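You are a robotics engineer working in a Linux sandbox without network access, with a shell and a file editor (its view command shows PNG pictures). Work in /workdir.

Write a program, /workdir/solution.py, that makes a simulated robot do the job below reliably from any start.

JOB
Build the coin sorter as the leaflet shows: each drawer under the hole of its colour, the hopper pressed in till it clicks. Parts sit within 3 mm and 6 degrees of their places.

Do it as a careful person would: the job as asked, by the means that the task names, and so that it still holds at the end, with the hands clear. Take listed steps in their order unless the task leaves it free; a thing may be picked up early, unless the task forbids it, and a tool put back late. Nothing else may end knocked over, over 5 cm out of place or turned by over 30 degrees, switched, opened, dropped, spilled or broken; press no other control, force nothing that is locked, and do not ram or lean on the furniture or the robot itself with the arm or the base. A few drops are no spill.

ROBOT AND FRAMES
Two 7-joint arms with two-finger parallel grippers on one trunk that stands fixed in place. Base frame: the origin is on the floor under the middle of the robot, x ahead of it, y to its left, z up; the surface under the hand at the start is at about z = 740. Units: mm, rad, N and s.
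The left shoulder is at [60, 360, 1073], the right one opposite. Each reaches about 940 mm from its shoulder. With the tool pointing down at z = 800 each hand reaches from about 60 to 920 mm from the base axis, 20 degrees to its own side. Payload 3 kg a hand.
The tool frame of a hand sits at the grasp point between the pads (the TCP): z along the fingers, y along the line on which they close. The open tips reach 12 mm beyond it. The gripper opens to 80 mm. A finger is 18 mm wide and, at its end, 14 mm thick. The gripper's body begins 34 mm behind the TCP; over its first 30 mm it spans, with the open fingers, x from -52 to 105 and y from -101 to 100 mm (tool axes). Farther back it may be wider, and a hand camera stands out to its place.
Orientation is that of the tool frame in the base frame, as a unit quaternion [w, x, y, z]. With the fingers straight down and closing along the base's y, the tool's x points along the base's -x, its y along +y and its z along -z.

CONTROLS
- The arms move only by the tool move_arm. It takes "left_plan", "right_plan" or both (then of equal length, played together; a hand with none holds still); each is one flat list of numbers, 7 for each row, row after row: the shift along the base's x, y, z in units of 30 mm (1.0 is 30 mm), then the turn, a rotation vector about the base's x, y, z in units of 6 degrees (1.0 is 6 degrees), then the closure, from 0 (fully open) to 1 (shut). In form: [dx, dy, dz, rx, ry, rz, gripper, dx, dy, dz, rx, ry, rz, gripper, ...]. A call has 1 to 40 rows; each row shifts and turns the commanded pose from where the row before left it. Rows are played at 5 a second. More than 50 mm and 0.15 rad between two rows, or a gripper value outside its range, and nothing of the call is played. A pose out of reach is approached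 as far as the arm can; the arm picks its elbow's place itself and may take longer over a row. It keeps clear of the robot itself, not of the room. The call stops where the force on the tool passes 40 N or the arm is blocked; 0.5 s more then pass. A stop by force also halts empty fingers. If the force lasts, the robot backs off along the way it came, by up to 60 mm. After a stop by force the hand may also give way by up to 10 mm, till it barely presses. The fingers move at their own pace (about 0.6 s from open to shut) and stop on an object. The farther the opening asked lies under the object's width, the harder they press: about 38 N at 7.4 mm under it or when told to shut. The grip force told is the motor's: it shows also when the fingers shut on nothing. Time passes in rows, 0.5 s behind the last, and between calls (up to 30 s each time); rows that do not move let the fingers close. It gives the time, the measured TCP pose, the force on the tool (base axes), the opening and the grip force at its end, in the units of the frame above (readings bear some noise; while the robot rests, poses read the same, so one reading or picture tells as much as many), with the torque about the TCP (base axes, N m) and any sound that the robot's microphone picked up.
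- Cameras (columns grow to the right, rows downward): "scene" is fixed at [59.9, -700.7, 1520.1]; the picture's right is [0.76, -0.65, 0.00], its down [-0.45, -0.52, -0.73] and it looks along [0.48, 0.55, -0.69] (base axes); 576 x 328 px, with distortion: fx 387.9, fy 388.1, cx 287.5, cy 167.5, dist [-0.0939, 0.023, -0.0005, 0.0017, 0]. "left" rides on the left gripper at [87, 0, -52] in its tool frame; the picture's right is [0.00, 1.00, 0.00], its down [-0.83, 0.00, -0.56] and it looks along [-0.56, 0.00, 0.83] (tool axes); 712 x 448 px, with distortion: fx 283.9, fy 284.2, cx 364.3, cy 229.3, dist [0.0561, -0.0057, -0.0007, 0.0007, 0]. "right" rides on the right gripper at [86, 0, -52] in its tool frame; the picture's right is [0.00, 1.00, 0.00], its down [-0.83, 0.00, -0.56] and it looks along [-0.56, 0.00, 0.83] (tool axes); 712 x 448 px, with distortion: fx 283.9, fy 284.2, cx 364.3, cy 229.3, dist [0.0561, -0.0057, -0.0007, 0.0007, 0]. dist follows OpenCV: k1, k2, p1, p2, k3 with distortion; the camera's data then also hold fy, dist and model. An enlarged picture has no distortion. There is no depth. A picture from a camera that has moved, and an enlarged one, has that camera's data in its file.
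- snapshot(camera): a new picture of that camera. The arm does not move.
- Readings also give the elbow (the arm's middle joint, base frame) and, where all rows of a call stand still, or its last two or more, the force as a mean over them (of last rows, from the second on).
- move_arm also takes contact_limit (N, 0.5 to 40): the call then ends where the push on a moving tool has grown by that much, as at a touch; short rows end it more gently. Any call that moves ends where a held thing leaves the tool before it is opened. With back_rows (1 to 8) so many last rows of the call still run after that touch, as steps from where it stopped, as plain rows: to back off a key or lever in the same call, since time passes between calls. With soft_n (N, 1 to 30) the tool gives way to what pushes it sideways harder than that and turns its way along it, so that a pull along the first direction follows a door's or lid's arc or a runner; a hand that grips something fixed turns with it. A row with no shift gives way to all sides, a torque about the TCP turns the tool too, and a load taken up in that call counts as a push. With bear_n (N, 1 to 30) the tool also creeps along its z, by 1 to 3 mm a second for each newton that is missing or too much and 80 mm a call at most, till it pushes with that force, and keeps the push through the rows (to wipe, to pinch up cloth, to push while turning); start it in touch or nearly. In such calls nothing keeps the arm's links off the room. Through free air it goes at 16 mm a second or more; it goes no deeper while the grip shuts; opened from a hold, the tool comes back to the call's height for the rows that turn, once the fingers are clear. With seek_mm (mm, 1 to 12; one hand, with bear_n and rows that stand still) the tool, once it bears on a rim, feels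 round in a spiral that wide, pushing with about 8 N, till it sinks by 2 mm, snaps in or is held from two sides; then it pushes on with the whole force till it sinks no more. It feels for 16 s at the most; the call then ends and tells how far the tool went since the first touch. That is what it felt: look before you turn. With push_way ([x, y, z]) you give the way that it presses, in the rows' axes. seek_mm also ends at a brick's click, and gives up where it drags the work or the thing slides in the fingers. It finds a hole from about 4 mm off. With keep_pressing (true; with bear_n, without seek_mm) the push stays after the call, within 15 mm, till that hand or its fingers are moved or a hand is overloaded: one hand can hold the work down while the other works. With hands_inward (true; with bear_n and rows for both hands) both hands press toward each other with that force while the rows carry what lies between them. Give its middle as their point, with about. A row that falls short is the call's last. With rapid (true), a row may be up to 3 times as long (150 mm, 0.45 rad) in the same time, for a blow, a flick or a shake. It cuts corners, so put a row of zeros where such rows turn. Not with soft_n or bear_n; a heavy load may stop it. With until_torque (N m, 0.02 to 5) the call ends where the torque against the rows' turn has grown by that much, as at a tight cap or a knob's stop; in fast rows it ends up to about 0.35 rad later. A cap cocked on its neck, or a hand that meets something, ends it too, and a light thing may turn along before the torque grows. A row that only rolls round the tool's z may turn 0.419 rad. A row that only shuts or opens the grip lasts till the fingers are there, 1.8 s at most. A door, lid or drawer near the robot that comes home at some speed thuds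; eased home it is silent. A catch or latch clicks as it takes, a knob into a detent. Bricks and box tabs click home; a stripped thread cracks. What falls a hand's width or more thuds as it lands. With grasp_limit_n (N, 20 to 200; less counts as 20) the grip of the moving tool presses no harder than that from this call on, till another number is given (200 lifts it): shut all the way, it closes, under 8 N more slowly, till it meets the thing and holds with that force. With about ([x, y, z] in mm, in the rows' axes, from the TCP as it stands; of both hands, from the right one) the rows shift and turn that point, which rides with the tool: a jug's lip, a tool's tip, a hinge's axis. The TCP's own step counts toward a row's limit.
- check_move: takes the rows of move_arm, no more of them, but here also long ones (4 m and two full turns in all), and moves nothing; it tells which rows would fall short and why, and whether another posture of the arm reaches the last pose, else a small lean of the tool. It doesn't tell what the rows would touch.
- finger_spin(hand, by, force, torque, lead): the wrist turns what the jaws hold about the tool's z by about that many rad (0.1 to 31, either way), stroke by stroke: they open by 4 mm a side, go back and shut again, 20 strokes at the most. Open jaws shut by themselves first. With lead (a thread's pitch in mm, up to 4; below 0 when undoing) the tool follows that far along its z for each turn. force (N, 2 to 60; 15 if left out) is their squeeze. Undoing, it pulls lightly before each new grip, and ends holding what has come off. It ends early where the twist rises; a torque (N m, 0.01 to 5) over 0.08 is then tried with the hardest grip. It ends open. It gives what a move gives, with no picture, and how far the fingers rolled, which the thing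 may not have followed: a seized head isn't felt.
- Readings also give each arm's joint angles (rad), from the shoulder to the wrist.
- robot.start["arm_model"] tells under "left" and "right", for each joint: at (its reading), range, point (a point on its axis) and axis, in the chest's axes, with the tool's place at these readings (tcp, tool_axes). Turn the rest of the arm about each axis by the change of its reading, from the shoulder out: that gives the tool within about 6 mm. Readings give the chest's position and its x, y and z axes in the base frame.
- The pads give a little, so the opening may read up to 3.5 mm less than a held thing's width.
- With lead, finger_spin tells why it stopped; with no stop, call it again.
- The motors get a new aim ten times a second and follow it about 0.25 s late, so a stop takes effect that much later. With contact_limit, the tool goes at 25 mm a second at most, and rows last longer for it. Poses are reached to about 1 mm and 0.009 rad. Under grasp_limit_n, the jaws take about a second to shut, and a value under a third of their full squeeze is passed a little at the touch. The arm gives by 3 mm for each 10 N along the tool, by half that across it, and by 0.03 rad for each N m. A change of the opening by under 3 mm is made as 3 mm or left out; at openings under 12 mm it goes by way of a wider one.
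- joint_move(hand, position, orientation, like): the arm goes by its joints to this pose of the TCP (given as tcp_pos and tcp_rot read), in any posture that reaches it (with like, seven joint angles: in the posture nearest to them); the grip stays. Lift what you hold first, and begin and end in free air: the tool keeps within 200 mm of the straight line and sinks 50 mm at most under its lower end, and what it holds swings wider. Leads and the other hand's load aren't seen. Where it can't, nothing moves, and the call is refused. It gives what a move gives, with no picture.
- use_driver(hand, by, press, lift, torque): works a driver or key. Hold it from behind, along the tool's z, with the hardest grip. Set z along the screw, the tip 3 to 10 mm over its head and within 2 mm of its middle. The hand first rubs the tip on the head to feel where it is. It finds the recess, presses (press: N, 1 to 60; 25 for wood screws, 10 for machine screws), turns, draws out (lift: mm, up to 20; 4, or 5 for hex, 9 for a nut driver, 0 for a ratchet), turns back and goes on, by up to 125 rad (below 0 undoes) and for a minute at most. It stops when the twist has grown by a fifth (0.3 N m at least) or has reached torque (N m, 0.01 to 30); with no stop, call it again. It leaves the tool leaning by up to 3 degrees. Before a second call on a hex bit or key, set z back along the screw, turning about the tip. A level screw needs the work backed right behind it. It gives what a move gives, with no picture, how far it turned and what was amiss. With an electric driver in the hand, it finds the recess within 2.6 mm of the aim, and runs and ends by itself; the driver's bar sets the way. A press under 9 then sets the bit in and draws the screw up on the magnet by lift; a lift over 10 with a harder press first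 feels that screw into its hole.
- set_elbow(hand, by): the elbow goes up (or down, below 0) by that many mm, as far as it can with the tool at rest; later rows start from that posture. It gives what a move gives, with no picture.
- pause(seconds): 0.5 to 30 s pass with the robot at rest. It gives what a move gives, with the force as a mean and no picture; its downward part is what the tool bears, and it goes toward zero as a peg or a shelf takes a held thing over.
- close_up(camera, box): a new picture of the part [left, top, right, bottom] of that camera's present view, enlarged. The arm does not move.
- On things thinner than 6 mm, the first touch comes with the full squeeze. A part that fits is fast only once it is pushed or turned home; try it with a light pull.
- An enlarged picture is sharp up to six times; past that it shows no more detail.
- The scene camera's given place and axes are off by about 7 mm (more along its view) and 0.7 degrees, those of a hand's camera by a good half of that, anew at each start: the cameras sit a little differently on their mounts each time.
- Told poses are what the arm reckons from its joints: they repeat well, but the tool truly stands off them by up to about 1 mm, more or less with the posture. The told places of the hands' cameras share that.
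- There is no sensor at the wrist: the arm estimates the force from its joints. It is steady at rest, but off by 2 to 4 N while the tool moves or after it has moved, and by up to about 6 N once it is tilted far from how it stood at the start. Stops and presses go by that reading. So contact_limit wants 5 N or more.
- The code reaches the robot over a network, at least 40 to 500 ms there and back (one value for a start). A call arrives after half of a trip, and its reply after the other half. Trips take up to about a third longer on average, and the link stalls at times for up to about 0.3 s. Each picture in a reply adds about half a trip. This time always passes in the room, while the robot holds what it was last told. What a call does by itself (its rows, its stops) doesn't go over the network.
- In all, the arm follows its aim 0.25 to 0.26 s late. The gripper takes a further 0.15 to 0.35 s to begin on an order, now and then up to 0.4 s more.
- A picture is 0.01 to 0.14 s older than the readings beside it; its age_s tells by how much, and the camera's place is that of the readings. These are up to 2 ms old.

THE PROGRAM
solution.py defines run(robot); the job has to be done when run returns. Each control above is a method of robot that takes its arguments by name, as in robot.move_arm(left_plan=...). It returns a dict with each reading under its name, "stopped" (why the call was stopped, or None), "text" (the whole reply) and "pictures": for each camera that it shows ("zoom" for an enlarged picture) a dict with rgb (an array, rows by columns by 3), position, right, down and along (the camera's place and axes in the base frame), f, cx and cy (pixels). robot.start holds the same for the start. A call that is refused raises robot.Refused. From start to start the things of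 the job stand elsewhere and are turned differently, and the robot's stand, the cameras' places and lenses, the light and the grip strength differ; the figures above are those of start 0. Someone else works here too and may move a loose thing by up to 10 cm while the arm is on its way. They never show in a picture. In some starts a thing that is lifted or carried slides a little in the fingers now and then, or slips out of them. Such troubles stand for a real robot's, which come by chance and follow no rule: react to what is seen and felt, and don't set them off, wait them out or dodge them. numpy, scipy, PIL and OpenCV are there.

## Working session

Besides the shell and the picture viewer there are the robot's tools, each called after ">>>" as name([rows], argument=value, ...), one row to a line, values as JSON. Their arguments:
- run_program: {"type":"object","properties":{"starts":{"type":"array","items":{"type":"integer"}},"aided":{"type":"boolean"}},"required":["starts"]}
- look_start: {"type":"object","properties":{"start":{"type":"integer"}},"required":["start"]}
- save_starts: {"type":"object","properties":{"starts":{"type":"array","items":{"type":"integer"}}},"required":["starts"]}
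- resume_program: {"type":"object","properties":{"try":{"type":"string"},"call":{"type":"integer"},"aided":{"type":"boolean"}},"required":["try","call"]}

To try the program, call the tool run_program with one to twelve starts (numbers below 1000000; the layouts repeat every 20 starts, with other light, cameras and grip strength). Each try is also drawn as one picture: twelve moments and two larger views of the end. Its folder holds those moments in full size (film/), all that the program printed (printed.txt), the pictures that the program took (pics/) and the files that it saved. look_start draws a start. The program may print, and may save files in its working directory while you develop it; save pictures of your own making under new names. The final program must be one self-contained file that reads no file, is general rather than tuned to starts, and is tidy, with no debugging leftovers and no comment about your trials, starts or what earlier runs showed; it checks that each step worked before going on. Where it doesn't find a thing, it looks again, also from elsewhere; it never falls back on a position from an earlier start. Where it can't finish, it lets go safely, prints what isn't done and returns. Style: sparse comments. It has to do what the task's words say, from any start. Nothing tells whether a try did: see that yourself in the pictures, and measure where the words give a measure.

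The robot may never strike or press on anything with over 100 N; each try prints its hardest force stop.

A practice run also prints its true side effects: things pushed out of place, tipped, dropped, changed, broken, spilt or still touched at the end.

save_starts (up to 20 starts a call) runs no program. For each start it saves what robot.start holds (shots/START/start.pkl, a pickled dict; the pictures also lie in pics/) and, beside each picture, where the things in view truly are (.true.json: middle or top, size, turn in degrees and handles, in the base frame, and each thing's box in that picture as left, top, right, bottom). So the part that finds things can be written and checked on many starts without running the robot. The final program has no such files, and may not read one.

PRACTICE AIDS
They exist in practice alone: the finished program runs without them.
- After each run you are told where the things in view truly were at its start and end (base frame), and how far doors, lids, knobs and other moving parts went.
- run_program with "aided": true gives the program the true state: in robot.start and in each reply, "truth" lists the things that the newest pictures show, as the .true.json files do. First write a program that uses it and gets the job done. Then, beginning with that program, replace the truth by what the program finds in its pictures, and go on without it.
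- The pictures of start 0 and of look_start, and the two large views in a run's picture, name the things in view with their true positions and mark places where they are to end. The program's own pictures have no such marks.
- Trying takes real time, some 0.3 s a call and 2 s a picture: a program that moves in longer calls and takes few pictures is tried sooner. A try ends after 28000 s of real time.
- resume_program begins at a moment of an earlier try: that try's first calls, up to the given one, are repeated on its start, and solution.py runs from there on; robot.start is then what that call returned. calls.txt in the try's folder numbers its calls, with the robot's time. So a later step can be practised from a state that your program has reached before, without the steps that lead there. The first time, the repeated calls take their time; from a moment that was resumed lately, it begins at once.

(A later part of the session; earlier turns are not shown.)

```bash
cd /workdir; cat src/10_geom* src/20_kit*
```

```text
"""Build the coin sorter: dividers, ramp, pane, drawers, lid, hopper.

Lengths are mm, angles degrees, poses 4x4 matrices. The case frame has its origin on
the middle of the case's floor, x toward the back wall and y toward the green bay.
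"""
import itertools
from collections import namedtuple
from contextlib import suppress
from functools import cache

import cv2
import numpy as np
from scipy.optimize import least_squares
from scipy.spatial.transform import Rotation


class Trouble(Exception):
    """A step did not work out."""


class Slipped(Exception):
    """A part has left the fingers."""


# ---------------------------------------------------------------- geometry

def at(x=0.0, y=0.0, z=0.0):
    T = np.eye(4)
    T[:3, 3] = x, y, z
    return T


def twist(move, turn):
    T = at(*move)
    T[:3, :3] = Rotation.from_rotvec(turn, degrees=True).as_matrix()
    return T


def rx(a):
    return twist((0, 0, 0), (a, 0, 0))


def ry(a):
    return twist((0, 0, 0), (0, a, 0))


def rz(a):
    return twist((0, 0, 0), (0, 0, a))


inv, norm = np.linalg.inv, np.linalg.norm
DOWN = ry(180)


def put(T, points):
    return np.asarray(points, float) @ T[:3, :3].T + T[:3, 3]


def delta(A, B):
    """Shift and turn, in base axes, that take pose A to pose B."""
    return B[:3, 3] - A[:3, 3], Rotation.from_matrix(B[:3, :3] @ A[:3, :3].T).as_rotvec(degrees=True)


def near(A, B, mm, degrees):
    move, turn = delta(A, B)
    return norm(move) <= mm and norm(turn) <= degrees


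def nudged(T, move, turn, about=None):
    about = T[:3, 3] if about is None else about
    return twist(about + move, turn) @ at(*-about) @ T


def route(stops, step=8.0):
    """Poses along straight lines from stop to stop."""
    poses = [stops[0]]
    for A, B in itertools.pairwise(stops):
        move, turn = delta(A, B)
        n = int(np.ceil(max(norm(move), 2.5 * norm(turn)) / step))
        poses += [nudged(A, move * k / n, turn * k / n) for k in range(1, n + 1)]
    return poses


def box(xs, ys, zs):
    """A box is the matrix that maps the cube from -1 to 1 onto it."""
    spans = np.array([xs, ys, zs], float)
    return at(*spans.mean(1)) @ np.diag([*np.ptp(spans, axis=1) / 2, 1])


CUBE = np.array(list(itertools.product((-1, 1), repeat=3)), float)
NOTHING = np.zeros((0, 4, 4))


def corners(boxes):
    return np.vstack([put(b, CUBE) for b in boxes])


def clearance(A, B, enough=60.0):
    """Least gap between two sets of boxes, by separating axes."""
    d = B[None, :, :3, 3] - A[:, None, :3, 3]
    size_a, size_b = norm(A[:, :3, :3], axis=(1, 2)), norm(B[:, :3, :3], axis=(1, 2))
    i, j = np.nonzero(norm(d, axis=2) - size_a[:, None] - size_b < enough)
    if not len(i):
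        return enough
    a, b = A[i, :3, :3].swapaxes(1, 2), B[j, :3, :3].swapaxes(1, 2)
    axes = np.concatenate([a, b, np.cross(a[:, :, None], b[:, None]).reshape(-1, 9, 3), d[i, j, None]], 1)
    axes /= norm(axes, axis=2, keepdims=True) + 1e-9
    reach = np.abs(axes @ np.concatenate([a, b], 1).swapaxes(1, 2)).sum(2)
    gaps = np.abs(axes @ d[i, j, :, None])[..., 0] - reach
    return min(enough, np.where(norm(axes, axis=2) > 0.5, gaps, -1e3).max(1).min())


def in_sight(points, eye, boxes, skin=0.15):
    """Which points the eye sees past the boxes, these shrunk by skin."""
    if not len(boxes):
        return np.ones(len(points), bool)
    W = inv(boxes)
    half = (1 - skin / norm(boxes[:, :3, :3], axis=1))[:, None]
    start = points @ W[:, :3, :3].swapaxes(1, 2) + W[:, None, :3, 3]
    ray = (W[:, :3, :3] @ eye + W[:, :3, 3])[:, None] - start + 1e-12
    a, b = (-half - start) / ray, (half - start) / ray
    return ~(np.minimum(a, b).max(2).clip(0) < np.maximum(a, b).min(2).clip(None, 1)).any(0)


# ---------------------------------------------------------------- the kit

class Shape:
    """Solid boxes, and points with directions along the edges that a camera can see."""

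    def __init__(self):
        self.boxes, self.points, self.ways = NOTHING, np.zeros((0, 3)), np.zeros((0, 3))

    def solid(self, xs, ys, zs):
        self.boxes = np.vstack([self.boxes, [box(xs, ys, zs)]])

    def edges(self, *path, step=3.0):
        for a, b in itertools.pairwise(np.array(path, float)):
            n = max(2, round(norm(b - a) / step))
            t = np.linspace(0, 1, n + 2)[1:-1, None]
            self.points = np.vstack([self.points, a + t * (b - a)])
            self.ways = np.vstack([self.ways, [(b - a) / norm(b - a)] * n])

    def outline(self, polygon, z, step=3.0):
        self.edges(*[(x, y, z) for x, y in [*polygon, polygon[0]]], step=step)

    def prism(self, polygon, zs, step=3.0):
        for z in zs:
            self.outline(polygon, z, step)
        for x, y in polygon:
            self.edges((x, y, zs[0]), (x, y, zs[1]), step=step)

    def ring(self, x, y, z, radius, aspect=1.0, n=28):
        a = np.arange(n) * 2 * np.pi / n
        ways = np.c_[-np.sin(a), aspect * np.cos(a), 0 * a]
        self.points = np.vstack([self.points, radius * np.c_[np.cos(a), aspect * np.sin(a), 0 * a] + (x, y, z)])
        self.ways = np.vstack([self.ways, ways / norm(ways, axis=1)[:, None]])


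def rectangle(xs, ys):
    return [(xs[0], ys[0]), (xs[1], ys[0]), (xs[1], ys[1]), (xs[0], ys[1])]


MAT, RIM = -10.2, 107.7
BAYS = {"green": 59.33, "yellow": 0.0, "red": -59.33}
DOTS_X, SLOT_X, SLOT_Y = -35.95, 12.85, 29.65


def case_shape():
    s = Shape()
    s.solid((-45, 44.8), (-92.7, 92.7), (MAT, 0))
    s.solid((38.8, 44.8), (-92.7, 92.7), (0, RIM))
    s.edges((-22, 92.7, 0), (-45, 92.7, 0), (-45, -92.7, 0), (-22, -92.7, 0), step=4)
    s.edges((-22, 86.8, 0), (38.8, 86.8, 0), (38.8, -86.8, 0), (-22, -86.8, 0), step=6)
    s.outline([(-22, 92.7), (44.8, 92.7), (44.8, -92.7), (-22, -92.7),
               (-22, -86.8), (38.8, -86.8), (38.8, 86.8), (-22, 86.8)], RIM, step=5)
    for side in (1, -1):
        s.solid((-22, 44.8), (side * 86.8, side * 92.7), (0, RIM))
        s.solid((-21.2, -18.1), (side * 81.9, side * 86.8), (30, RIM))
        s.solid((-14.1, -10.9), (side * 81.9, side * 86.8), (30, RIM))
        s.edges((-22, side * 86.8, 28), (-22, side * 86.8, 0), (-22, side * 92.7, 0),
                (-22, side * 92.7, RIM), step=5)
        s.outline(rectangle((-2.28, 27.95), (side * SLOT_Y - 2.13, side * SLOT_Y + 2.13)), 0)
    for y in BAYS.values():
        s.ring(DOTS_X, y, 0, 5.89, 1.5, 20)
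    return s


def finger_marks():
    """The borders of the black pads on the open fingers, in the tool frame."""
    s = Shape()
    for a, b in (((9.05, 49.15, 10.8), (9.55, 49.1, -4.3)), ((7.9, 47.95, -6.1), (-8, 47.95, -6.1)),
                 ((9.1, 47.9, -6), (8.4, 54, -5.7)), ((6.65, 40, 11.1), (7.9, 53.5, 10.4))):
        for side in (1, -1):
            s.edges(*np.array([a, b]) * (1, side, 1), step=1.5)
    return s


def slotted(block):
    """The four walls of a holder."""
    x, y = 1 - 5 / block[0, 0], 1 - 4.6 / block[1, 1]
    return [block @ box(xs, ys, (-1, 1)) for side in (1, -1)
            for xs, ys in (((side * x, side), (-1, 1)), ((-1, 1), (side * y, side)))]


CASE, FINGER_MARKS = case_shape(), finger_marks()
HOLDERS = {"tall divider": at(46.2, 164.6) @ box((-7.3, 7.3), (-30.7, 30.7), (MAT, 8.5)),
           "short divider": at(-38.7, 164.6) @ box((-7.3, 7.3), (-30.7, 30.7), (MAT, 8.5)),
           "pane": at(65.8, -262.0) @ box((-6.8, 6.8), (-90.8, 90.8), (MAT, 5.8))}
BOARD = np.array(
    [box((-214, 96), (-380, 380), (MAT - 7, MAT)), box((-300, 500), (-800, 800), (MAT - 200, MAT - 7))]
    + [wall for block in HOLDERS.values() for wall in slotted(block)]
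    + [at(-119, y) @ box((-15, 15), (-4, 4), (MAT, MAT + 11)) for y in (182, 312)]
    + [at(-44, y) @ box((-25, 25), (-4, 4), (MAT, MAT + 10)) for y in (-226, -298)])


def grid(xs, ys, *zs):
    return np.array(list(itertools.product(xs, ys, zs)), float)


def circle(x, y, z, radius, n=10):
    a = np.arange(n) * 2 * np.pi / n
    return np.c_[np.cos(a), np.sin(a), 0 * a] * radius + (x, y, z)


Grasp = namedtuple("Grasp", "pose width opening cost")


def pinch(point, yaw, tilt, width, opening, cost=0.0):
    """A grasp from above, turned by yaw; a positive tilt lifts the camera's side of the hand."""
    return Grasp(at(*point) @ rz(yaw) @ ry(tilt) @ DOWN, width, opening, cost)


class Part(Shape):
    """A piece of the kit.

    seat is its place in the case frame; stations are the shifts from there at which it is lined up
    on the way in, and run_in those it is then pushed through.
    grasps can put it in; sites lists (points, axis, width) where it can be pinched at all.
    twins are the turns that leave it as it is.
    paint lists (points, colour, weight): where it shows a colour or, if the weight is negative, must not.
    """
    paint, stored, lying, round, twins, contrast = (), None, 0.0, False, (np.eye(4),), 10.0
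    colour, opaque, watch, foot, turns, landmark, play = "pale", True, (), 0.0, (0, 45, -45), CASE, 2.2

    def __init__(self, name, seat, stations, run_in):
        super().__init__()
        self.name, self.seat, self.stations, self.run_in = name, seat, np.array(stations), np.array(run_in)

    def keep_in_holder(self, pose, holder):
        """The part starts in a holder of the board; stand is what shows of the two."""
        self.stored, self.stand, self.foot = pose, Shape(), -self.points[:, 2].min()
        if self.opaque:
            self.stand.boxes, self.stand.points, self.stand.ways = self.boxes, self.points, self.ways
        for a, b in itertools.pairwise(put(inv(pose) @ holder, CUBE[[1, 3, 7, 5, 1]])):
            self.stand.edges(a, b, step=norm(b - a) / 30)


class Divider(Part):
    """Origin between the tips of its ears, x along the sheet."""
    contrast, watch, twins = 7.0, ((95, 55), (85, 50), (75, 45)), (np.eye(4), rz(180))

    def __init__(self, name, height, side):
        super().__init__(name, at(SLOT_X, side * SLOT_Y, height),
                         [(-66, 0, height - 13), (-0.3, 0, height - 13)], [(-0.3, 0, -1)])
        self.solid((-25.5, 25.5), (-2, 2), (-height, -9))
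        self.solid((-13.5, 13.5), (-2, 2), (-height - 9, -height))
        half = [(0, -9), (19.3, -9), (19.3, -3), (21.2, 0), (25.5, 0), (25.5, -height),
                (14.9, -height), (14.9, -height - 6.5), (12.4, -height - 9), (0, -height - 9)]
        for side in (1, -1):
            self.solid((side * 19.9, side * 25.5), (-2, 2), (-9, 0))
            for y in (2, -2):
                self.edges(*[(side * x, y, z) for x, z in half])
            self.edges((side * 25.5, -2, 0), (side * 25.5, 2, 0), step=1)
        self.keep_in_holder(at(*HOLDERS[name][:2, 3], MAT + 11 + height) @ rz(-90), HOLDERS[name])
        self.grasps = [pinch((-19, 0, -17), 180, tilt, 4, 22, abs(tilt - 64) / 5) for tilt in (64, 60, 68, 56)]
        self.sites = [(grid((-17, 0, 17), (0,), -17, -height / 2, 8 - height), 1, 4),
                      (grid((0,), (0,), *np.linspace(-18, 9 - height, 5)), 0, 51), ([(0, 0, -height - 5)], 0, 29.8)]


class Ramp(Part):
    """Origin under its middle, x from the green end to the red."""
    turns, play = (-90, -45, 0), 3.0
    HOLES = {"green": (-43.5, 11.0), "yellow": (7.5, 12.5), "red": (58.5, 14.0)}

    def __init__(self):
        super().__init__("ramp", at(SLOT_X, 0, 61.5) @ rz(-90) @ ry(15.1) @ at(-2),
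                         [(-74, 3, 80), (0, 3, 78), (0, 0, 29)], [(0, 0, -2)])
        self.solid((-86, 86), (-18.9, 18.9), (0, 3.2))
        for side in (1, -1):
            self.solid((-86, 86), (side * 16, side * 18.9), (0, 15))
            self.outline(rectangle((-86, 86), (side * 16, side * 18.9)), 15, 5)
            self.edges((-86, side * 18.9, 15), (-86, side * 18.9, 0), (86, side * 18.9, 0), (86, side * 18.9, 15), step=5)
            self.edges((side * 86, -16, 3.2), (side * 86, 16, 3.2))
        self.paint = [(grid((-80, -70, -20, 32, 82), (-9, 0, 9), 3), "grey", 2),
                      (grid(range(-80, 81, 16), (-17.5, 17.5), 12), "grey", 1),
                      (np.r_[grid(range(-80, 81, 20), (-29, 29), 7), grid((-95, 95), (-9, 0, 9), 3)], "grey", -1)]
        for colour, (x, radius) in self.HOLES.items():
            self.ring(x, 0, 3.2, radius)
            self.ring(x, 0, 3.2, radius + 5)
            self.paint.append((circle(x, 0, 3.2, radius + 2.2, 8), colour, 1))
        self.grasps = [pinch((x, -17.45, 17 + abs(tilt) / 9), yaw, tilt, 2.9, 18, abs(x + 15) / 20 + abs(tilt) / 6 + yaw / 90)
                       for x in (-10, -15, -20, -45, -52, -60) for yaw in (0, 180) for tilt in (0, -8, 8)]
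        xs = range(-72, 73, 18)
        self.sites = [(grid(xs, (0,), 4, 10), 1, 37.8), (grid(xs, (-17.45, 17.45), 11), 1, 2.9),
                      (grid(xs, (-16, 16), 7.5), 2, 15), (grid((-78, 80), (0,), 1.6), 2, 3.2)]


class Pane(Part):
    """Origin on the middle of its top edge, x along the sheet."""
    opaque, contrast, watch = False, 6.0, ((25, 62), (35, 55), (45, 55))
    twins = [at(z=-37.5) @ turn @ at(z=37.5) for turn in (np.eye(4), rx(180), ry(180), rz(180))]

    def __init__(self):
        super().__init__("pane", at(-16.1, 0, 32.5 + 75) @ rz(90), [(-40, 0, 86), (0, 0, 84)], [(0, 0, -1)])
        self.solid((-85.7, 85.7), (-1.5, 1.5), (-75, 0))
        self.prism(rectangle((-85.7, 85.7), (-1.5, 1.5)), (-75, 0))
        self.keep_in_holder(at(*HOLDERS["pane"][:2, 3], MAT + 2 + 75) @ rz(90), HOLDERS["pane"])
        self.grasps = [pinch((0, 0, -11), yaw, 0, 3, 22, yaw / 90) for yaw in (0, 180)]
        self.sites = [(grid(range(-76, 77, 38), (0,), -9, -66), 1, 3), (grid(range(-66, 67, 22), (0,), -37.5), 2, 75)]


class Drawer(Part):
    """Origin under the middle of its tray, the handle toward -x."""

    def __init__(self, colour):
        super().__init__(colour + " drawer", at(11.8, BAYS[colour], 0), [(-66, 0, 22)],
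                         [(-63, 0, -0.3), (-40, 0, -0.3), (-0.5, 0, 0)])
        self.colour = colour
        self.solid((-27, 27), (-23.65, 23.65), (0, 3))
        for side in (1, -1):
            self.solid((-27, 22), (side * 23.55, side * 26.65), (0, 28))
            self.solid((side * 23.9, side * 27), (-23.65, 23.65), (0, 28))
        self.solid((-43.7, -27), (-4, 4), (5.7, 26.3))
        self.prism([(-27, -26.65), (22, -26.65), (27, -23.65), (27, 23.65), (22, 26.65), (-27, 26.65)], (0, 28))
        self.outline(rectangle((-23.9, 23.9), (-23.55, 23.55)), 28)
        self.prism(rectangle((-43.7, -27), (-4, 4)), (5.7, 26.3), 2)
        self.paint = [(grid((-24, -8, 8, 24), (-24, -8, 8, 24), 27), colour, 3),
                      (grid((-41, -37, -33), (0,), 24), colour, 1),
                      (grid((-41, -36), (-22, -13, 13, 22), 20), colour, -1),
                      (np.r_[grid((-20, 0, 20), (-35, 35), 20), grid((35,), (-20, 0, 20), 20)], colour, -2)]
        self.grasps = [pinch((-42.5, 0, z), 180, tilt, 8, 24, abs(tilt - 34) / 3 + (z - 20) / 3)
                       for tilt in (34, 31, 37) for z in (20, 23)]
        self.sites = [(grid((-15, 0, 12), (0,), 7, 21), 1, 53.3), (grid((0,), (-16, 16), 7, 21), 0, 54),
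                      (grid((-8, 8), (-25.1, 25.1), 22), 1, 3.1), (grid((25.5,), (0,), 22), 0, 3.1),
                      (grid((-39,), (0,), 12, 20), 1, 8), (grid((-10, 10), (-23, 23), 14), 2, 28)]


class Lid(Part):
    """Origin under the middle of its plate."""
    HOLE, colour, lying, foot, turns = (1.5, 59.8), "card", 10.0, 6.0, (0, 90)

    def __init__(self):
        super().__init__("lid", at(11.5, 0, RIM), [(-86, 0, 16), (0, 0, 14)], [(0, 0, -1)])
        self.solid((-33.5, 33.5), (-92.7, 92.7), (0, 6))
        self.solid((-1.5, 4.5), (-21, 13), (6, 56))
        self.prism(rectangle((-33.5, 33.5), (-92.7, 92.7)), (0, 6), 4)
        self.ring(*self.HOLE, 6, 17.7, n=40)
        self.paint = [(grid((-28, 28), range(-87, 88, 29), 6), "card", 2),
                      (np.r_[circle(*self.HOLE, 6, 24), circle(1.5, -60, 6, 10, 5)], "card", 2),
                      (circle(*self.HOLE, 5, 9, 6), "card", -1.5),
                      (np.r_[grid((-41, 41), range(-87, 88, 29), 4), grid((-20, 0, 20), (-100, 100), 4)], "card", -2)]
        self.grasps = [pinch((1.5, -3.8, 27), yaw, tilt, 6, 26, tilt / 8 + (yaw > 0)) for yaw in (-90, 90) for tilt in (0, 12)]
        self.sites = [(grid((1.5,), (-3.8,), 27), 0, 6), (grid((0,), range(-75, 76, 25), 3), 0, 67),
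                      (np.r_[grid((-26, 26), (-75, -40, 0, 35), 3), grid((0,), (-85, 85), 3)], 2, 6)]


class Hopper(Part):
    """Origin under its neck."""
    colour, round, play, twins = "orange", True, 4.0, [rz(turn) for turn in range(0, 360, 30)]

    def __init__(self, lid):
        super().__init__("hopper", lid.seat @ at(*lid.HOLE), [(-80, 0, 18), (0, 0, 16)], [(0, 0, 1.5)])
        self.landmark = Shape()
        self.landmark.boxes, self.landmark.points, self.landmark.ways = lid.seat @ lid.boxes, put(lid.seat, lid.points), lid.ways
        wall = [box((24.3, 26.4), (-6, 6), (20, 29.7)), box((15, 17), (-4, 4), (0, 6)),
                at(20.5, 0, 13) @ ry(34) @ box((-1, 1), (-5, 5), (-8.5, 8.5))]
        self.boxes = np.vstack([rz(turn) @ np.array(wall) for turn in range(0, 360, 30)])
        self.ring(0, 0, 30, 27, n=48)
        self.ring(0, 0, 30, 23.8, n=48)
        self.ring(0, 0, 0, 14.4, n=32)
        self.paint = [(circle(0, 0, 30, 25, 16), "orange", 2), (circle(0, 0, 25, 36, 12), "orange", -1)]
        self.grasps = [pinch((0, 0, 26), yaw, 0, 54, 74, abs(yaw + 60) / 60) for yaw in (-60, -90, 60, 90)]
        self.sites = [([(0, 0, 26)], 1, 54)]


TALL, SHORT = Divider("tall divider", 78, 1), Divider("short divider", 62, -1)
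RAMP, PANE, LID = Ramp(), Pane(), Lid()
HOPPER = Hopper(LID)
DRAWERS = [Drawer(colour) for colour in BAYS]
LOOSE = [RAMP, *DRAWERS, LID, HOPPER]
ORDER = [SHORT, TALL, RAMP, PANE, *DRAWERS, LID, HOPPER]
```

```bash
cd /workdir; cat src/30_vision*; cat mk; cat dev/t3.py; cat dev/t4.py; cat evs; cat dev/lib.py; ls dev; du -sh runs; df -h /workdir | tail -1
```

```text
# ---------------------------------------------------------------- seeing

class View:
    """An undistorted picture with the pose of its camera."""

    def __init__(self, picture, mount=np.eye(4), hands=NOTHING, gain=1.0):
        self.rgb = (picture["rgb"] * gain).astype(np.float32)
        self.f, self.centre = picture["f"], np.array([picture["cx"], picture["cy"]])
        self.size = np.array(self.rgb.shape[1::-1])
        self.told = at(*picture["position"])
        axes = np.array([picture["right"], picture["down"], picture["along"]]).T
        self.told[:3, :3] = Rotation.from_matrix(axes).as_matrix()
        self.hands = hands
        self.place(self.told @ mount)

    def place(self, pose):
        self.pose, self.eye, self.axes = pose, pose[:3, 3], pose[:3, :3]

    def project(self, points):
        p = (points - self.eye) @ self.axes
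        depth = np.maximum(p[..., 2], 1.0)
        return self.centre + self.f * p[..., :2] / depth[..., None], depth

    def on_level(self, pixels, z):
        rays = (pixels - self.centre) / self.f @ self.axes[:, :2].T + self.axes[:, 2]
        return self.eye + rays * (z - self.eye[2]) / np.minimum(rays[..., 2:], -1e-3)

    def covered(self, boxes):
        mask = np.zeros(self.rgb.shape[:2], np.uint8)
        for b in boxes:
            pixels, depth = self.project(put(b, CUBE))
            if depth.min() > 5:
                cv2.fillConvexPoly(mask, cv2.convexHull(pixels.round().astype(np.int32)), 1)
        return cv2.dilate(mask, None) > 0

    def under(self, image, points, poses):
        """The image's values at the points of a shape, for each of many poses."""
        pixels = self.project(points @ poses[:, :3, :3].swapaxes(1, 2) + poses[:, None, :3, 3])[0]
        pixels = pixels.round().astype(int).clip(0, self.size - 1)
        return image[pixels[..., 1], pixels[..., 0]]

    def inside(self, pixels, border=4):
        return ((pixels > border) & (pixels < self.size - border)).all(-1)

    def sample(self, image, pixels):
        pixels = pixels.astype(np.float32)
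        return cv2.remap(image, pixels[..., 0], pixels[..., 1], cv2.INTER_LINEAR, borderMode=cv2.BORDER_REPLICATE)

    def visible_edges(self, shape, T, others):
        """Indices and image normals of the shape's edge points that this view shows."""
        points = put(T, shape.points)
        pixels, depth = self.project(points)
        way = self.project(points + shape.ways @ T[:3, :3].T)[0] - pixels
        length = norm(way, axis=1)
        i = np.nonzero(self.inside(pixels) & (length > 0.25 * self.f / depth))[0]
        i = i[in_sight(points[i], self.eye, np.vstack([T @ shape.boxes, others]))]
        i = i[in_sight(points[i], self.eye, self.hands, skin=-1.0)]
        return i, way[i, ::-1] * (-1, 1) / length[i, None]

    def edge_candidates(self, pixels, normals, reach, length=3.0):
        """Offsets and strengths of the three best edges across each point, averaged along the edge."""
        step = max(0.5, reach / 14)
        image = cv2.GaussianBlur(self.rgb, (0, 0), max(0.8, step))
        offsets = np.arange(-np.ceil(reach / step) - 2, np.ceil(reach / step) + 3) * step
        grid = pixels[:, None] + offsets[:, None] * normals[:, None]
        along = normals[:, None, ::-1] * (-1, 1)
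        profile = np.mean([self.sample(image, grid + k * along) for k in np.linspace(-length, length, 7)], 0)
        slope = norm(profile[:, 2:] - profile[:, :-2], axis=2)
        a, b, c = slope[:, :-2], slope[:, 1:-1], slope[:, 2:]
        peaks = np.where((b >= a) & (b > c), b, 0)
        places = offsets[2:-2] + step * (0.5 * (a - c) / np.minimum(a - 2 * b + c, -1e-6)).clip(-1, 1)
        best = np.argsort(-peaks, axis=1)[:, :3]
        return np.take_along_axis(places, best, 1), np.take_along_axis(peaks, best, 1)


def fit(shape, T, views, others=NOTHING, reach=3.0, slack=(20, 20, 20, 20, 20, 20), axes=np.eye(4), contrast=10.0):
    """Pull a shape onto the edges in the views; slack (in axes) says how far it may go.

    Returns the pose and the share of its visible edge points that lie on an edge.
    """
    start, pivot = T, shape.points.mean(0)
    stiff = np.kron(np.eye(2), axes[:3, :3].T) / np.array(slack, float)[:, None]
    stiff = stiff.T @ stiff
    reaches = [reach * 0.55 ** k for k in range(8) if reach * 0.55 ** k > 0.7] + [0.6, 0.6]
    for mm in reaches:
        found = []
        for view in views:
            i, normals = view.visible_edges(shape, T, others)
            if len(i):
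                pixels, depth = view.project(put(T, shape.points[i]))
                scale = view.f / np.median(depth)
                span = max(2.0, mm * scale)
                offsets, strength = view.edge_candidates(pixels, normals, span, max(3.0, 2 * scale))
                trust = (strength / contrast - 0.15).clip(0, 1) * (1 + strength / contrast) ** 0.15
                found.append((view, i, normals, (pixels * normals).sum(1)[:, None] + offsets, trust, span, scale))
        if sum(len(f[1]) for f in found) < 12:
            return start, 0.0
        for soften in (1.0, 0.7, 0.5, 0.35, 0.25):
            middle = put(T, pivot)
            moved = np.r_[middle - put(start, pivot), delta(start, T)[1]]
            H, g, hits = stiff.copy(), stiff @ moved, []
            for view, i, normals, places, trust, span, scale in found:
                points = put(T, shape.points[i])
                pixels, depth = view.project(points)
                errors = (pixels * normals).sum(1)[:, None] - places
                weights = trust / (1 + (errors / max(0.8, soften * span)) ** 2) ** 2
                pick = np.arange(len(i)), weights.argmax(1)
                pull = np.c_[view.f * normals, -((pixels - view.centre) * normals).sum(1)] @ view.axes.T
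                pull /= depth[:, None]
                J = np.c_[pull, np.radians(np.cross(points - middle, pull))]
                w = weights[pick] / (0.5 + (0.3 * scale) ** 2)
                H, g = H + J.T @ (J * w[:, None]), g + J.T @ (w * errors[pick])
                hits.append((trust * (np.abs(errors) < max(0.9, 0.35 * scale))).max(1).clip(0, 0.5) * 2)
            step = -np.linalg.solve(H, g)
            T = nudged(T, step[:3], step[3:], middle)
    return T, np.concatenate(hits).mean()


def best_guesses(shape, guesses, view, others=NOTHING, blur=1.0, count=3, contrast=10.0):
    """The few distinct poses among many whose edges lie best on those of the view."""
    i, normals = view.visible_edges(shape, guesses[len(guesses) // 2], others)
    if len(i) < 12:
        return [guesses[len(guesses) // 2]]
    keep = slice(None, None, len(i) // 160 + 1)
    points, normals = shape.points[i[keep]], normals[keep]
    scale = view.f / view.project(guesses[0][:3, 3])[1]
    image = cv2.GaussianBlur(view.rgb, (0, 0), 1.0)
    gx, gy = cv2.Sobel(image, -1, 1, 0) / 8, cv2.Sobel(image, -1, 0, 1) / 8
    bins = np.round(np.arctan2(normals[:, 1], normals[:, 0]) * 12 / np.pi).astype(int) % 12
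    pixels = view.project(points @ guesses[:, :3, :3].swapaxes(1, 2) + guesses[:, None, :3, 3])[0]
    pixels = pixels.round().astype(int).clip(0, view.size - 1)
    score = np.zeros(len(guesses))
    for k in set(bins):
        c, s = np.cos(k * np.pi / 12), np.sin(k * np.pi / 12)
        edge = ((norm(gx * c + gy * s, axis=2) - norm(gy * c - gx * s, axis=2)) / contrast).clip(0, 1)
        edge = cv2.GaussianBlur(edge.astype(np.float32), (0, 0), max(0.8, 0.6 * blur * scale))
        score += edge[pixels[:, bins == k, 1], pixels[:, bins == k, 0]].sum(1)
    return distinct(guesses, score, count, 2.5 * blur, 3 * blur)


def spread(T, axes, **ranges):
    """Poses around T: a grid of (limit, step) along x, y, z and about a, b, c of a frame."""
    grids = [np.arange(-ranges[k][0], ranges[k][0] + 1e-6, ranges[k][1]) if k in ranges else [0.0] for k in "xyzabc"]
    grid = np.array(list(itertools.product(*grids)))
    moves = np.tile(np.eye(4), (len(grid), 1, 1))
    moves[:, :3, 3] = grid[:, :3]
    moves[:, :3, :3] = Rotation.from_rotvec(grid[:, 3:], degrees=True).as_matrix()
    return axes @ moves @ inv(axes) @ T


def search(shape, guesses, views, others=NOTHING, blur=1.0, contrast=10.0, **options):
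    starts = best_guesses(shape, guesses, views[0], others, blur, contrast=contrast)
    return max((fit(shape, T, views, others, 2 * blur, contrast=contrast, **options) for T in starts),
               key=lambda result: result[1])


def tints(rgb):
    """Masks of the kit's colours in a white-balanced picture; pale is paler than usual for its hue."""
    h, s, v = cv2.split(cv2.cvtColor(cv2.GaussianBlur(rgb, (0, 0), 0.7) / 255, cv2.COLOR_RGB2HSV))
    usual = np.full_like(s, 0.3)
    for low, high in ((10, 60), (120, 185), (195, 240)):
        ground = (h > low) & (h < high)
        usual[ground] = np.median(np.r_[s[ground & (s > 0.2)], 0.3])
    return {"pale": ((0.91 - cv2.medianBlur(s / usual, 5)) / 0.24).clip(0, 1),
            "green": (h > 80) & (h < 135) & (s > 0.33),
            "yellow": (h > 39) & (h < 66) & (s > 0.54),
            "red": ((h < 12) | (h > 335)) & (s > 0.4),
            "orange": (h > 13) & (h < 36) & (s > 0.6),
            "card": (h > 26) & (h < 55) & (s > 0.22) & (s < 0.58) & (v > 0.25),
            "grey": (s < 0.13) & (v > 0.22)}


def paint_maps(view, hiders):
    """For each colour +1 where it is, -1 where it is not and 0 where the view is blocked."""
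    free = np.float32(~view.covered(np.vstack([hiders, view.hands])))
    free[[0, -1]] = free[:, [0, -1]] = 0
    maps = {colour: cv2.GaussianBlur(mask * np.float32(2) - 1, (0, 0), 1.0) * free
            for colour, mask in tints(view.rgb).items()}
    return {**maps, "free": free}


def paint_score(part, poses, view, maps):
    score = sum(weight * view.under(maps[colour], points, poses).mean(1) for points, colour, weight in part.paint)
    return score / sum(abs(weight) for _, _, weight in part.paint)


def distinct(poses, scores, count, mm, degrees):
    chosen = []
    for k in np.argsort(-scores)[:400]:
        if len(chosen) < count and not any(near(poses[k], T, mm, degrees) for T in chosen):
            chosen.append(poses[k])
    return chosen


def detect(part, view, maps, case, hiders):
    """The pose in which a loose part best explains the view, and how well it does."""
    points, colour, _ = part.paint[0]
    places = put(case, grid(range(-280, 150, 5), range(-480, 481, 5), MAT + part.lying))
    pixels = view.project(places + (0, 0, points[0, 2]))[0]
    span = round(50 * view.f / (view.eye[2] - places[0, 2]))
    plenty = cv2.blur(maps[colour].clip(0), (span, span))
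    places = places[view.inside(pixels) & (view.sample(plenty, pixels[None])[0] > 0.2)]
    if not len(places):
        return None, 0.0
    turns = [0] if part.round else range(0, 360, 8)
    poses = np.repeat([rz(turn) for turn in turns], len(places), 0)
    poses[:, :3, 3] = np.tile(places, (len(turns), 1))
    results = []
    for T in distinct(poses, paint_score(part, poses, view, maps), 4, 15, 30):
        around = spread(T, T, x=(6, 1.5), y=(6, 1.5), c=(6, 2))
        T = around[paint_score(part, around, view, maps).argmax()]
        if paint_score(part, T[None], view, maps)[0] > 0.3:
            T, score = search(part, spread(T, T @ at(z=10), x=(3, 1.5), y=(4.5, 1.5), z=(8, 4), a=(16, 8), b=(10, 5)),
                              [view], hiders, 1.5, slack=(10, 10, 5, 6, 6, 6))
            results.append((T, (score + paint_score(part, T[None], view, maps)[0]) / 2))
    return max(results, key=lambda result: result[1], default=(None, 0.0))


def silhouettes(part, views, maps, places, count=8):
    """Poses of any tilt, near the places, whose outline best covers the part's colour in all views."""
    rng = np.random.default_rng(0)
    volumes = np.abs(np.linalg.det(part.boxes))
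    picked = part.boxes[rng.choice(len(volumes), 160, p=volumes / volumes.sum())]
    points = (picked[:, :3, :3] @ rng.uniform(-1, 1, (160, 3, 1)))[..., 0] + picked[:, :3, 3]
    middle, breadth = points.mean(0), inv(np.cov(points.T))
    breadth /= np.linalg.eigvalsh(breadth).max()

    def merit(poses):
        total = 0
        for view, image in zip(views, maps):
            sight = ((view.eye - poses[:, None, :3, 3]) @ poses[:, :3, :3])[:, 0]
            area = np.sqrt(((sight @ breadth) * sight).sum(1)) / norm(sight, axis=1)
            total = total + area * view.under(image, points - middle, poses).mean(1)
        lowest = (poses[:, 2, :3] @ (points - middle).T).min(1) + poses[:, 2, 3]
        return total / len(views) - np.abs(lowest - lowest.clip(places[:, 2].min() - 7, places[:, 2].max())) / 50

    plenty = sum(view.under(cv2.blur(image, (21, 21)), places, np.eye(4)[None])[0] for view, image in zip(views, maps))
    poses = np.tile(np.eye(4), (12000, 1, 1))
    poses[:, :3, 3] = rng.choice(places[np.argsort(-plenty)[:400]], len(poses))
    poses[:, :3, :3] = Rotation.from_quat(rng.normal(size=(len(poses), 4))).as_matrix()
    poses = np.array(distinct(poses, merit(poses), 48, 20, 30))
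    for stride in np.geomspace(10, 1, 20):
        tries = np.repeat(poses, 40, 0)
        steps = rng.normal(0, stride, (len(tries), 6)) * (np.arange(len(tries)) % 40 > 0)[:, None]
        tries[:, :3, 3] += 0.7 * steps[:, :3]
        tries[:, :3, :3] = Rotation.from_rotvec(steps[:, 3:], degrees=True).as_matrix() @ tries[:, :3, :3]
        poses = tries[merit(tries).reshape(-1, 40).argmax(1) + 40 * np.arange(len(poses))]
    return [T @ at(*-middle) for T in distinct(poses, merit(poses), count, 6, 10)]


def upright_guesses(part, T, views, others):
    """Poses of a sheet that stands in the slot of pose T, but raised, slid or turned in its plane."""
    middle = T @ at(*part.points.mean(0))
    view = max(views, key=lambda view: abs(put(inv(middle), view.eye)[1]))
    return [best_guesses(part, spread(middle @ at(z=12) @ ry(turn) @ inv(middle) @ T, middle @ at(z=12),
                                      x=(16, 2), z=(16, 2), b=(10, 2)), view, others, 2.0, 1, part.contrast)[0]
            for turn in range(0, 360, 20)]


def find_dots(view, level):
    """A rough pose of the case from the three coloured dots on its apron."""
    spots, masks = [], tints(view.rgb)
    for colour in BAYS:
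        _, _, stats, centres = cv2.connectedComponentsWithStats(masks[colour].astype(np.uint8))
        places = [view.on_level(c, level) for c in centres[1:]]
        spots.append([p for p, area in zip(places, stats[1:, 4]) if 50 < area * (norm(p - view.eye) / view.f) ** 2 < 400])
    for green, yellow, red in itertools.product(*spots):
        row = green - red
        if abs(norm(row) - 2 * BAYS["green"]) < 9 and norm(green + red - 2 * yellow) < 8:
            yield at(*(green + red) / 2) @ rz(np.degrees(np.arctan2(-row[0], row[1]))) @ at(-DOTS_X)


#!/bin/bash
cd /workdir; cat src/*.py dev/wrap.py "$@" > solution.py; python3 -c "import runpy; runpy.run_path('solution.py')"
def run(robot):
    global CELL
    rng = np.random.default_rng(int(robot.start['pictures']['scene']['rgb'].sum()))
    order = ORDER
    PATH.clear(); INJECT.clear(); INJECT.update({name: rng.uniform(*span) for name, span in globals().get('DROPS', {}).items()})
    try:
        c = CELL = restored(robot, Builder)
        for part in order[len(c.seated):globals().get('UPTO', 9)]:
            part = c.next_drawer() if part in DRAWERS else part
            c.install(part); checkpoint(c, part.name)
        c.park(c.left); c.park(c.right); print(_t(c.left), 'DONE')
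    except Exception:
        print(traceback.format_exc()[-900:]); _say(traceback.format_exc()[-200:])
        for a in (c.left, c.right): a.held = None; a.look()
    finally:
        save_log()
def run(robot):
    global CELL
    rng = np.random.default_rng(int(robot.start['pictures']['scene']['rgb'].sum()))
    PATH.clear(); INJECT.clear(); INJECT.update({name: rng.uniform(*span) for name, span in globals().get('DROPS', {}).items()})
    try:
        c = CELL = restored(robot, Builder); failed = []
        for part in ORDER[len(c.seated):globals().get('UPTO', 9)]:
            if part in DRAWERS:
                c.seated += failed; part = c.next_drawer(); c.seated = [p for p in c.seated if p not in failed]
            try:
                c.install(part); checkpoint(c, part.name)
            except Trouble as e:
                print(_t(c.left), 'FAILED', part.name, e); failed.append(part); c.poses.pop(part, None)
                if part in LOOSE: LOOSE.remove(part)
                if len(failed) > 2 or part is LID: break
        c.park(c.left); c.park(c.right); print(_t(c.left), 'DONE', [p.name for p in failed])
    except Exception:
        print(traceback.format_exc()[-900:]); _say(traceback.format_exc()[-200:])
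        for a in (c.left, c.right): a.held = None; a.look()
    finally:
        LOOSE[:] = [RAMP, *DRAWERS, LID, HOPPER]
        save_log()
#!/bin/bash
# usage: evs NNN [lines]
for d in /workdir/runs/$1*; do r=$(basename $d); echo "== $r"; /workdir/ev $r 5000 | grep -v -E "INSPECT .* True|'snap'|MISHAP.*slipped|HANDOVER.*False" | sed -E 's/stopped in row [0-9]+ (left|right) hand//; s/: the held thing left.*/ LEFT/; s/ v \[([0-9]+),[0-9,]*\]/ v\1/; s/\.,/,/g; s/\.\]/]/g; s/\[0 0 50\]//g; s/None \{.heard.: (.*)\}.*/\1/; s/INJECTED drop/DROP/; s/ +$//; s/(grip .* True [0-9.]+) .*/\1/' > /tmp/evs.txt; awk '/DROP|LEFT|MISHAP|False|Error/{f=1} f' /tmp/evs.txt | cut -c1-110 | head -${2:-25}; tail -1 /tmp/evs.txt; done
import glob, pickle, sys, time
exec(''.join(open(f).read() for f in sorted(glob.glob('/workdir/src/*.py'))))
np.set_printoptions(suppress=True, linewidth=170, precision=2)
N=[0,1,2,3,4,5,8,9,10,11,12,13,14,15,16,18,19]
def load(n):
    d = pickle.load(open(f'/workdir/data/s{n}.pkl', 'rb'))
    gain={}
    for s in d['shots']:
        if s['tag']=='survey' and s['arm'] not in gain:
            v=View(s['pic'], d['mount'][s['arm']])
            gain[s['arm']]=np.array((170,170,160))/np.median(v.sample(v.rgb,v.project(put(s['tool'],grid((9,),(52,-52),0).repeat(4,0)+np.tile([[0,0,-2],[0,0,0],[0,0,2],[0,0,5]],(2,1))))[0][None])[0],0)
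    for s in d['shots']:
        s['view'] = View(s['pic'], d['mount'][s['arm']], s['hands'], gain[s['arm']])
    return d
TN={'ramp':'coin ramp','lid':'sorter lid','hopper':'coin hopper','pane':'front pane',**{c+' drawer':c+' coin drawer' for c in BAYS}}
MID={'ramp':(0,0,7.5),'lid':(0,0,25),'hopper':(0,0,15),**{c+' drawer':(-8.35,0,14) for c in BAYS}}
def truth(n):
    import json
    T={}
    for f in glob.glob(f'/workdir/shots/{n}/pics/*.true.json'):
        for t in json.load(open(f))['things']: T[t['name']]=t
    return T
def drawn(view, items=(), s=1.0, flip=True, others=NOTHING):
    im = cv2.resize(view.rgb.clip(0,255).astype(np.uint8)[..., ::-1], None, fx=s, fy=s, interpolation=cv2.INTER_CUBIC)
    for k, (shape, T) in enumerate(items):
        i, _ = view.visible_edges(shape, T, others)
        for u in view.project(put(T, shape.points[i]))[0]:
            cv2.circle(im, (int(round(((u[0]+.5)*s-.5)*4)), int(round(((u[1]+.5)*s-.5)*4))), 4, [(255,0,255),(255,255,0),(0,255,255)][k%3], -1, cv2.LINE_AA, 2)
    return np.ascontiguousarray(im[::-1, ::-1]) if flip else im
def sheet(ims, cols=2, out='/workdir/m.png', labels=None):
    h = max(i.shape[0] for i in ims); w = max(i.shape[1] for i in ims)
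    W = np.zeros((h*((len(ims)+cols-1)//cols), w*cols, 3), np.uint8)
    for k, i in enumerate(ims):
        i = i.copy()
        if labels: cv2.putText(i, str(labels[k]), (4, 16), 0, 0.55, (0, 255, 255), 1, cv2.LINE_AA)
        W[(k//cols)*h:(k//cols)*h+i.shape[0], (k%cols)*w:(k%cols)*w+i.shape[1]] = i
    cv2.imwrite(out, W)
def six(T): return np.r_[delta(np.eye(4), T)]
def load_log(path):
    log = pickle.load(open(path + '/log.pkl', 'rb'))
    if int(path.split('runs/')[1][:3]) <= 30:
        for d in [*log.get('cp', {}).values(), *log.get('outs', []), *log.get('snaps', [])]:
            if 'pane' in d['poses']: d['poses']['pane'] = d['poses']['pane'] @ rz(90)
    return log
def load_run(path):
    from PIL import Image
    log = load_log(path)
    files = sorted(glob.glob(path + '/pics/*_zoom.png'), key=lambda f: int(f.split('/')[-1].split('_')[0]))[-len(log['views']):]
    V = []
    for f, d in zip(files, log['views']):
        pic = dict(rgb=np.array(Image.open(f).convert('RGB')), f=d['f'], cx=d['centre'][0], cy=d['centre'][1], position=d['told'][:3, 3], right=d['told'][:3, 0], down=d['told'][:3, 1], along=d['told'][:3, 2])
        v = View(pic, d['mount'], d['hands'], d['gain']); v.tool, v.arm, v.time = d['tool'], d['arm'], d['time']; V.append(v)
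    return log, V
SHAPES = {p.name: p for p in (TALL, SHORT, PANE, *LOOSE)}; SHAPES.update(case=CASE, marks=FINGER_MARKS)
def measure(build, par, obs, reaches=(4, 3, 2, 2), slack=(2, 2, 2, 1, 1, 1), fixed=()):
    """obs: list of [views, T, others]; build(par) must keep the point count."""
    keys = [k for k in par if k not in fixed]; par = dict(par); T0 = [o[1] for o in obs]
    x = np.r_[[par[k] for k in keys], np.zeros(6 * len(obs))]; x0 = x.copy()
    def un(x):
        p = dict(par); p.update(zip(keys, x))
        return p, [T @ twist(m[:3], m[3:]) for T, m in zip(T0, x[len(keys):].reshape(-1, 6))]
    for reach in reaches:
        p, Ts = un(x); sh = build(p); M = []
        for k, (views, _, others) in enumerate(obs):
            for v in views:
                i, nr = v.visible_edges(sh, Ts[k], others)
                if not len(i): continue
                pix = v.project(put(Ts[k], sh.points[i]))[0]; o, st = v.edge_candidates(pix, nr, reach)
                b = (np.sqrt(st) * np.exp(-0.5 * (o / (0.6 * reach)) ** 2)).argmax(1); r = np.arange(len(i)); ok = st[r, b] > 4
                M.append((k, v, i[ok], nr[ok], ((pix * nr).sum(1) + o[r, b])[ok]))
        def res(x):
            p, Ts = un(x); P = build(p).points
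            return np.concatenate([(v.project(put(Ts[k], P[i]))[0] * nr).sum(1) - pl for k, v, i, nr, pl in M] + [(x - x0)[:len(keys)] * 0.1, x[len(keys):] / np.tile(slack, len(obs))])
        r = least_squares(res, x, loss='cauchy', f_scale=0.6); x = r.x
    p, Ts = un(x); sd = np.sqrt(np.diag(np.linalg.inv(r.jac.T @ r.jac)))
    print('med', np.median(abs(r.fun)).round(2), {k: (round(float(p[k]), 2), round(float(s), 2)) for k, s in zip(keys, sd)}); print(x[len(keys):].reshape(-1, 6))
    return p, Ts
def seg(s, path, n=6):
    for a, b in itertools.pairwise(np.array(path, float)):
        t = np.linspace(0, 1, n + 2)[1:-1, None]; s.points = np.vstack([s.points, a + t * (b - a)]); s.ways = np.vstack([s.ways, [(b - a) / norm(b - a)] * n])
class G:
    def __init__(s, p): s.__dict__.update(p)
SHAPES.update({p.name + ' stand': p.stand for p in (TALL, SHORT, PANE)})
def show(log, V, ks, name, s=1.0, shape=None, plain=False):
    ims = []
    for k in ks:
        fs = [f for f in log['fits'] if f['name'] == name and k in [a for a, _ in f['views']]]
        if not fs or plain: ims.append(drawn(V[k], [], s)); continue
        f = max(fs, key=lambda f: f['score']); V[k].place(dict(f['views'])[k])
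        ims.append(drawn(V[k], [(shape or SHAPES[name], f['T'])], s, others=f['others']))
    return ims
SHAPES['landmark'] = HOPPER.landmark
def cell(run, tag):
    log = load_log(f'/workdir/runs/{run}'); cp = log['cp'][tag]
    class R:
        start = pickle.load(open('/workdir/shots/0/start.pkl', 'rb')); Refused = KeyError
    R.start['arm_model'] = cp['model']; c = Builder(R)
    c.case, c.poses, c.seated = cp['case'], {SHAPES[k]: T for k, T in cp['poses'].items()}, [SHAPES[k] for k in cp['seated']]
    return c
def redo(run, k, log=None, V=None):
    if log is None: log, V = load_run('/workdir/runs/' + run)
    o = log['outs'][k]; c = redo.c = getattr(redo, 'c', None) or cell('024_start6', 'prepared')
    c.case, c.poses, c.seated = o['case'], {SHAPES[n]: T for n, T in o['poses'].items()}, [SHAPES[n] for n in o['seated']]
    return c, SHAPES[o['name']], [V[i] for i in o['views']], o
def crop(view, point, items=(), r=90, s=2, image=None, others=NOTHING):
    im = drawn(view, items, s, flip=False, others=others) if image is None else cv2.cvtColor(cv2.resize((image * 127 + 128).astype(np.uint8), None, fx=s, fy=s), cv2.COLOR_GRAY2BGR)
    u, d = view.project(point); h = int(r * view.f / d * s)
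    return cv2.resize(cv2.getRectSubPix(im, (2 * h, 2 * h), tuple(float(x) for x in u * s)), (300, 300))[::-1, ::-1].copy()
def mock(c):
    """Kinematics only: moves just happen."""
    c.trail = []
    def note(arm):
        if arm.held:
            p = put(inv(c.case) @ arm.pose @ arm.hold, corners(arm.held.boxes)); c.trail.append('%d,%d,%d' % (*p.mean(0)[:2], p[:, 2].min()))
    def rows(arm, move, turn, count, **o):
        T = nudged(arm.pose, move, turn); q, room = arm.follow(route([arm.pose, T], 20), arm.joints[None])
        if np.min(room) < 0: c.trail.append('SHORT')
        arm.pose, arm.joints = T, q[-1][0]; note(arm); return True
    def jump(arm, T, q): arm.pose, arm.joints = T, q; c.trail.append('~'); note(arm); return True
    def set_width(arm, w): arm.width = w if w else getattr(arm, 'next', 0)
    for a in (c.left, c.right):
        a.rows, a.jump, a.set_width = rows.__get__(a), jump.__get__(a), set_width.__get__(a)
        a.rest = lambda *x: None; a.look = lambda *x, **k: G(dict(rgb=0)); a.frame = lambda p: None
    def recheck(arm, part, r): return True
    def grip(arm, part, pick):
        arm.next = pick.grasp.width - 0.7; return Handler.grip(c, arm, part, pick)
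    c.recheck, c.grip, c.gauge, c.gauge_hold, c.locate, c.inspect = recheck, grip, lambda *a: None, lambda *a: None, lambda p: None, lambda *a: True
    c.press = lambda arm: True
    return c
bars.py
base.py
collect.py
det.py
ed.py
finger.py
layouts
lib.py
mo.py
off.py
plan.py
psum.py
ro.py
t1.py
t2.py
t3.py
t4.py
t5.py
wrap.py
4.5G	runs
/dev/vda        252G  6.4G   75G   8% /
```

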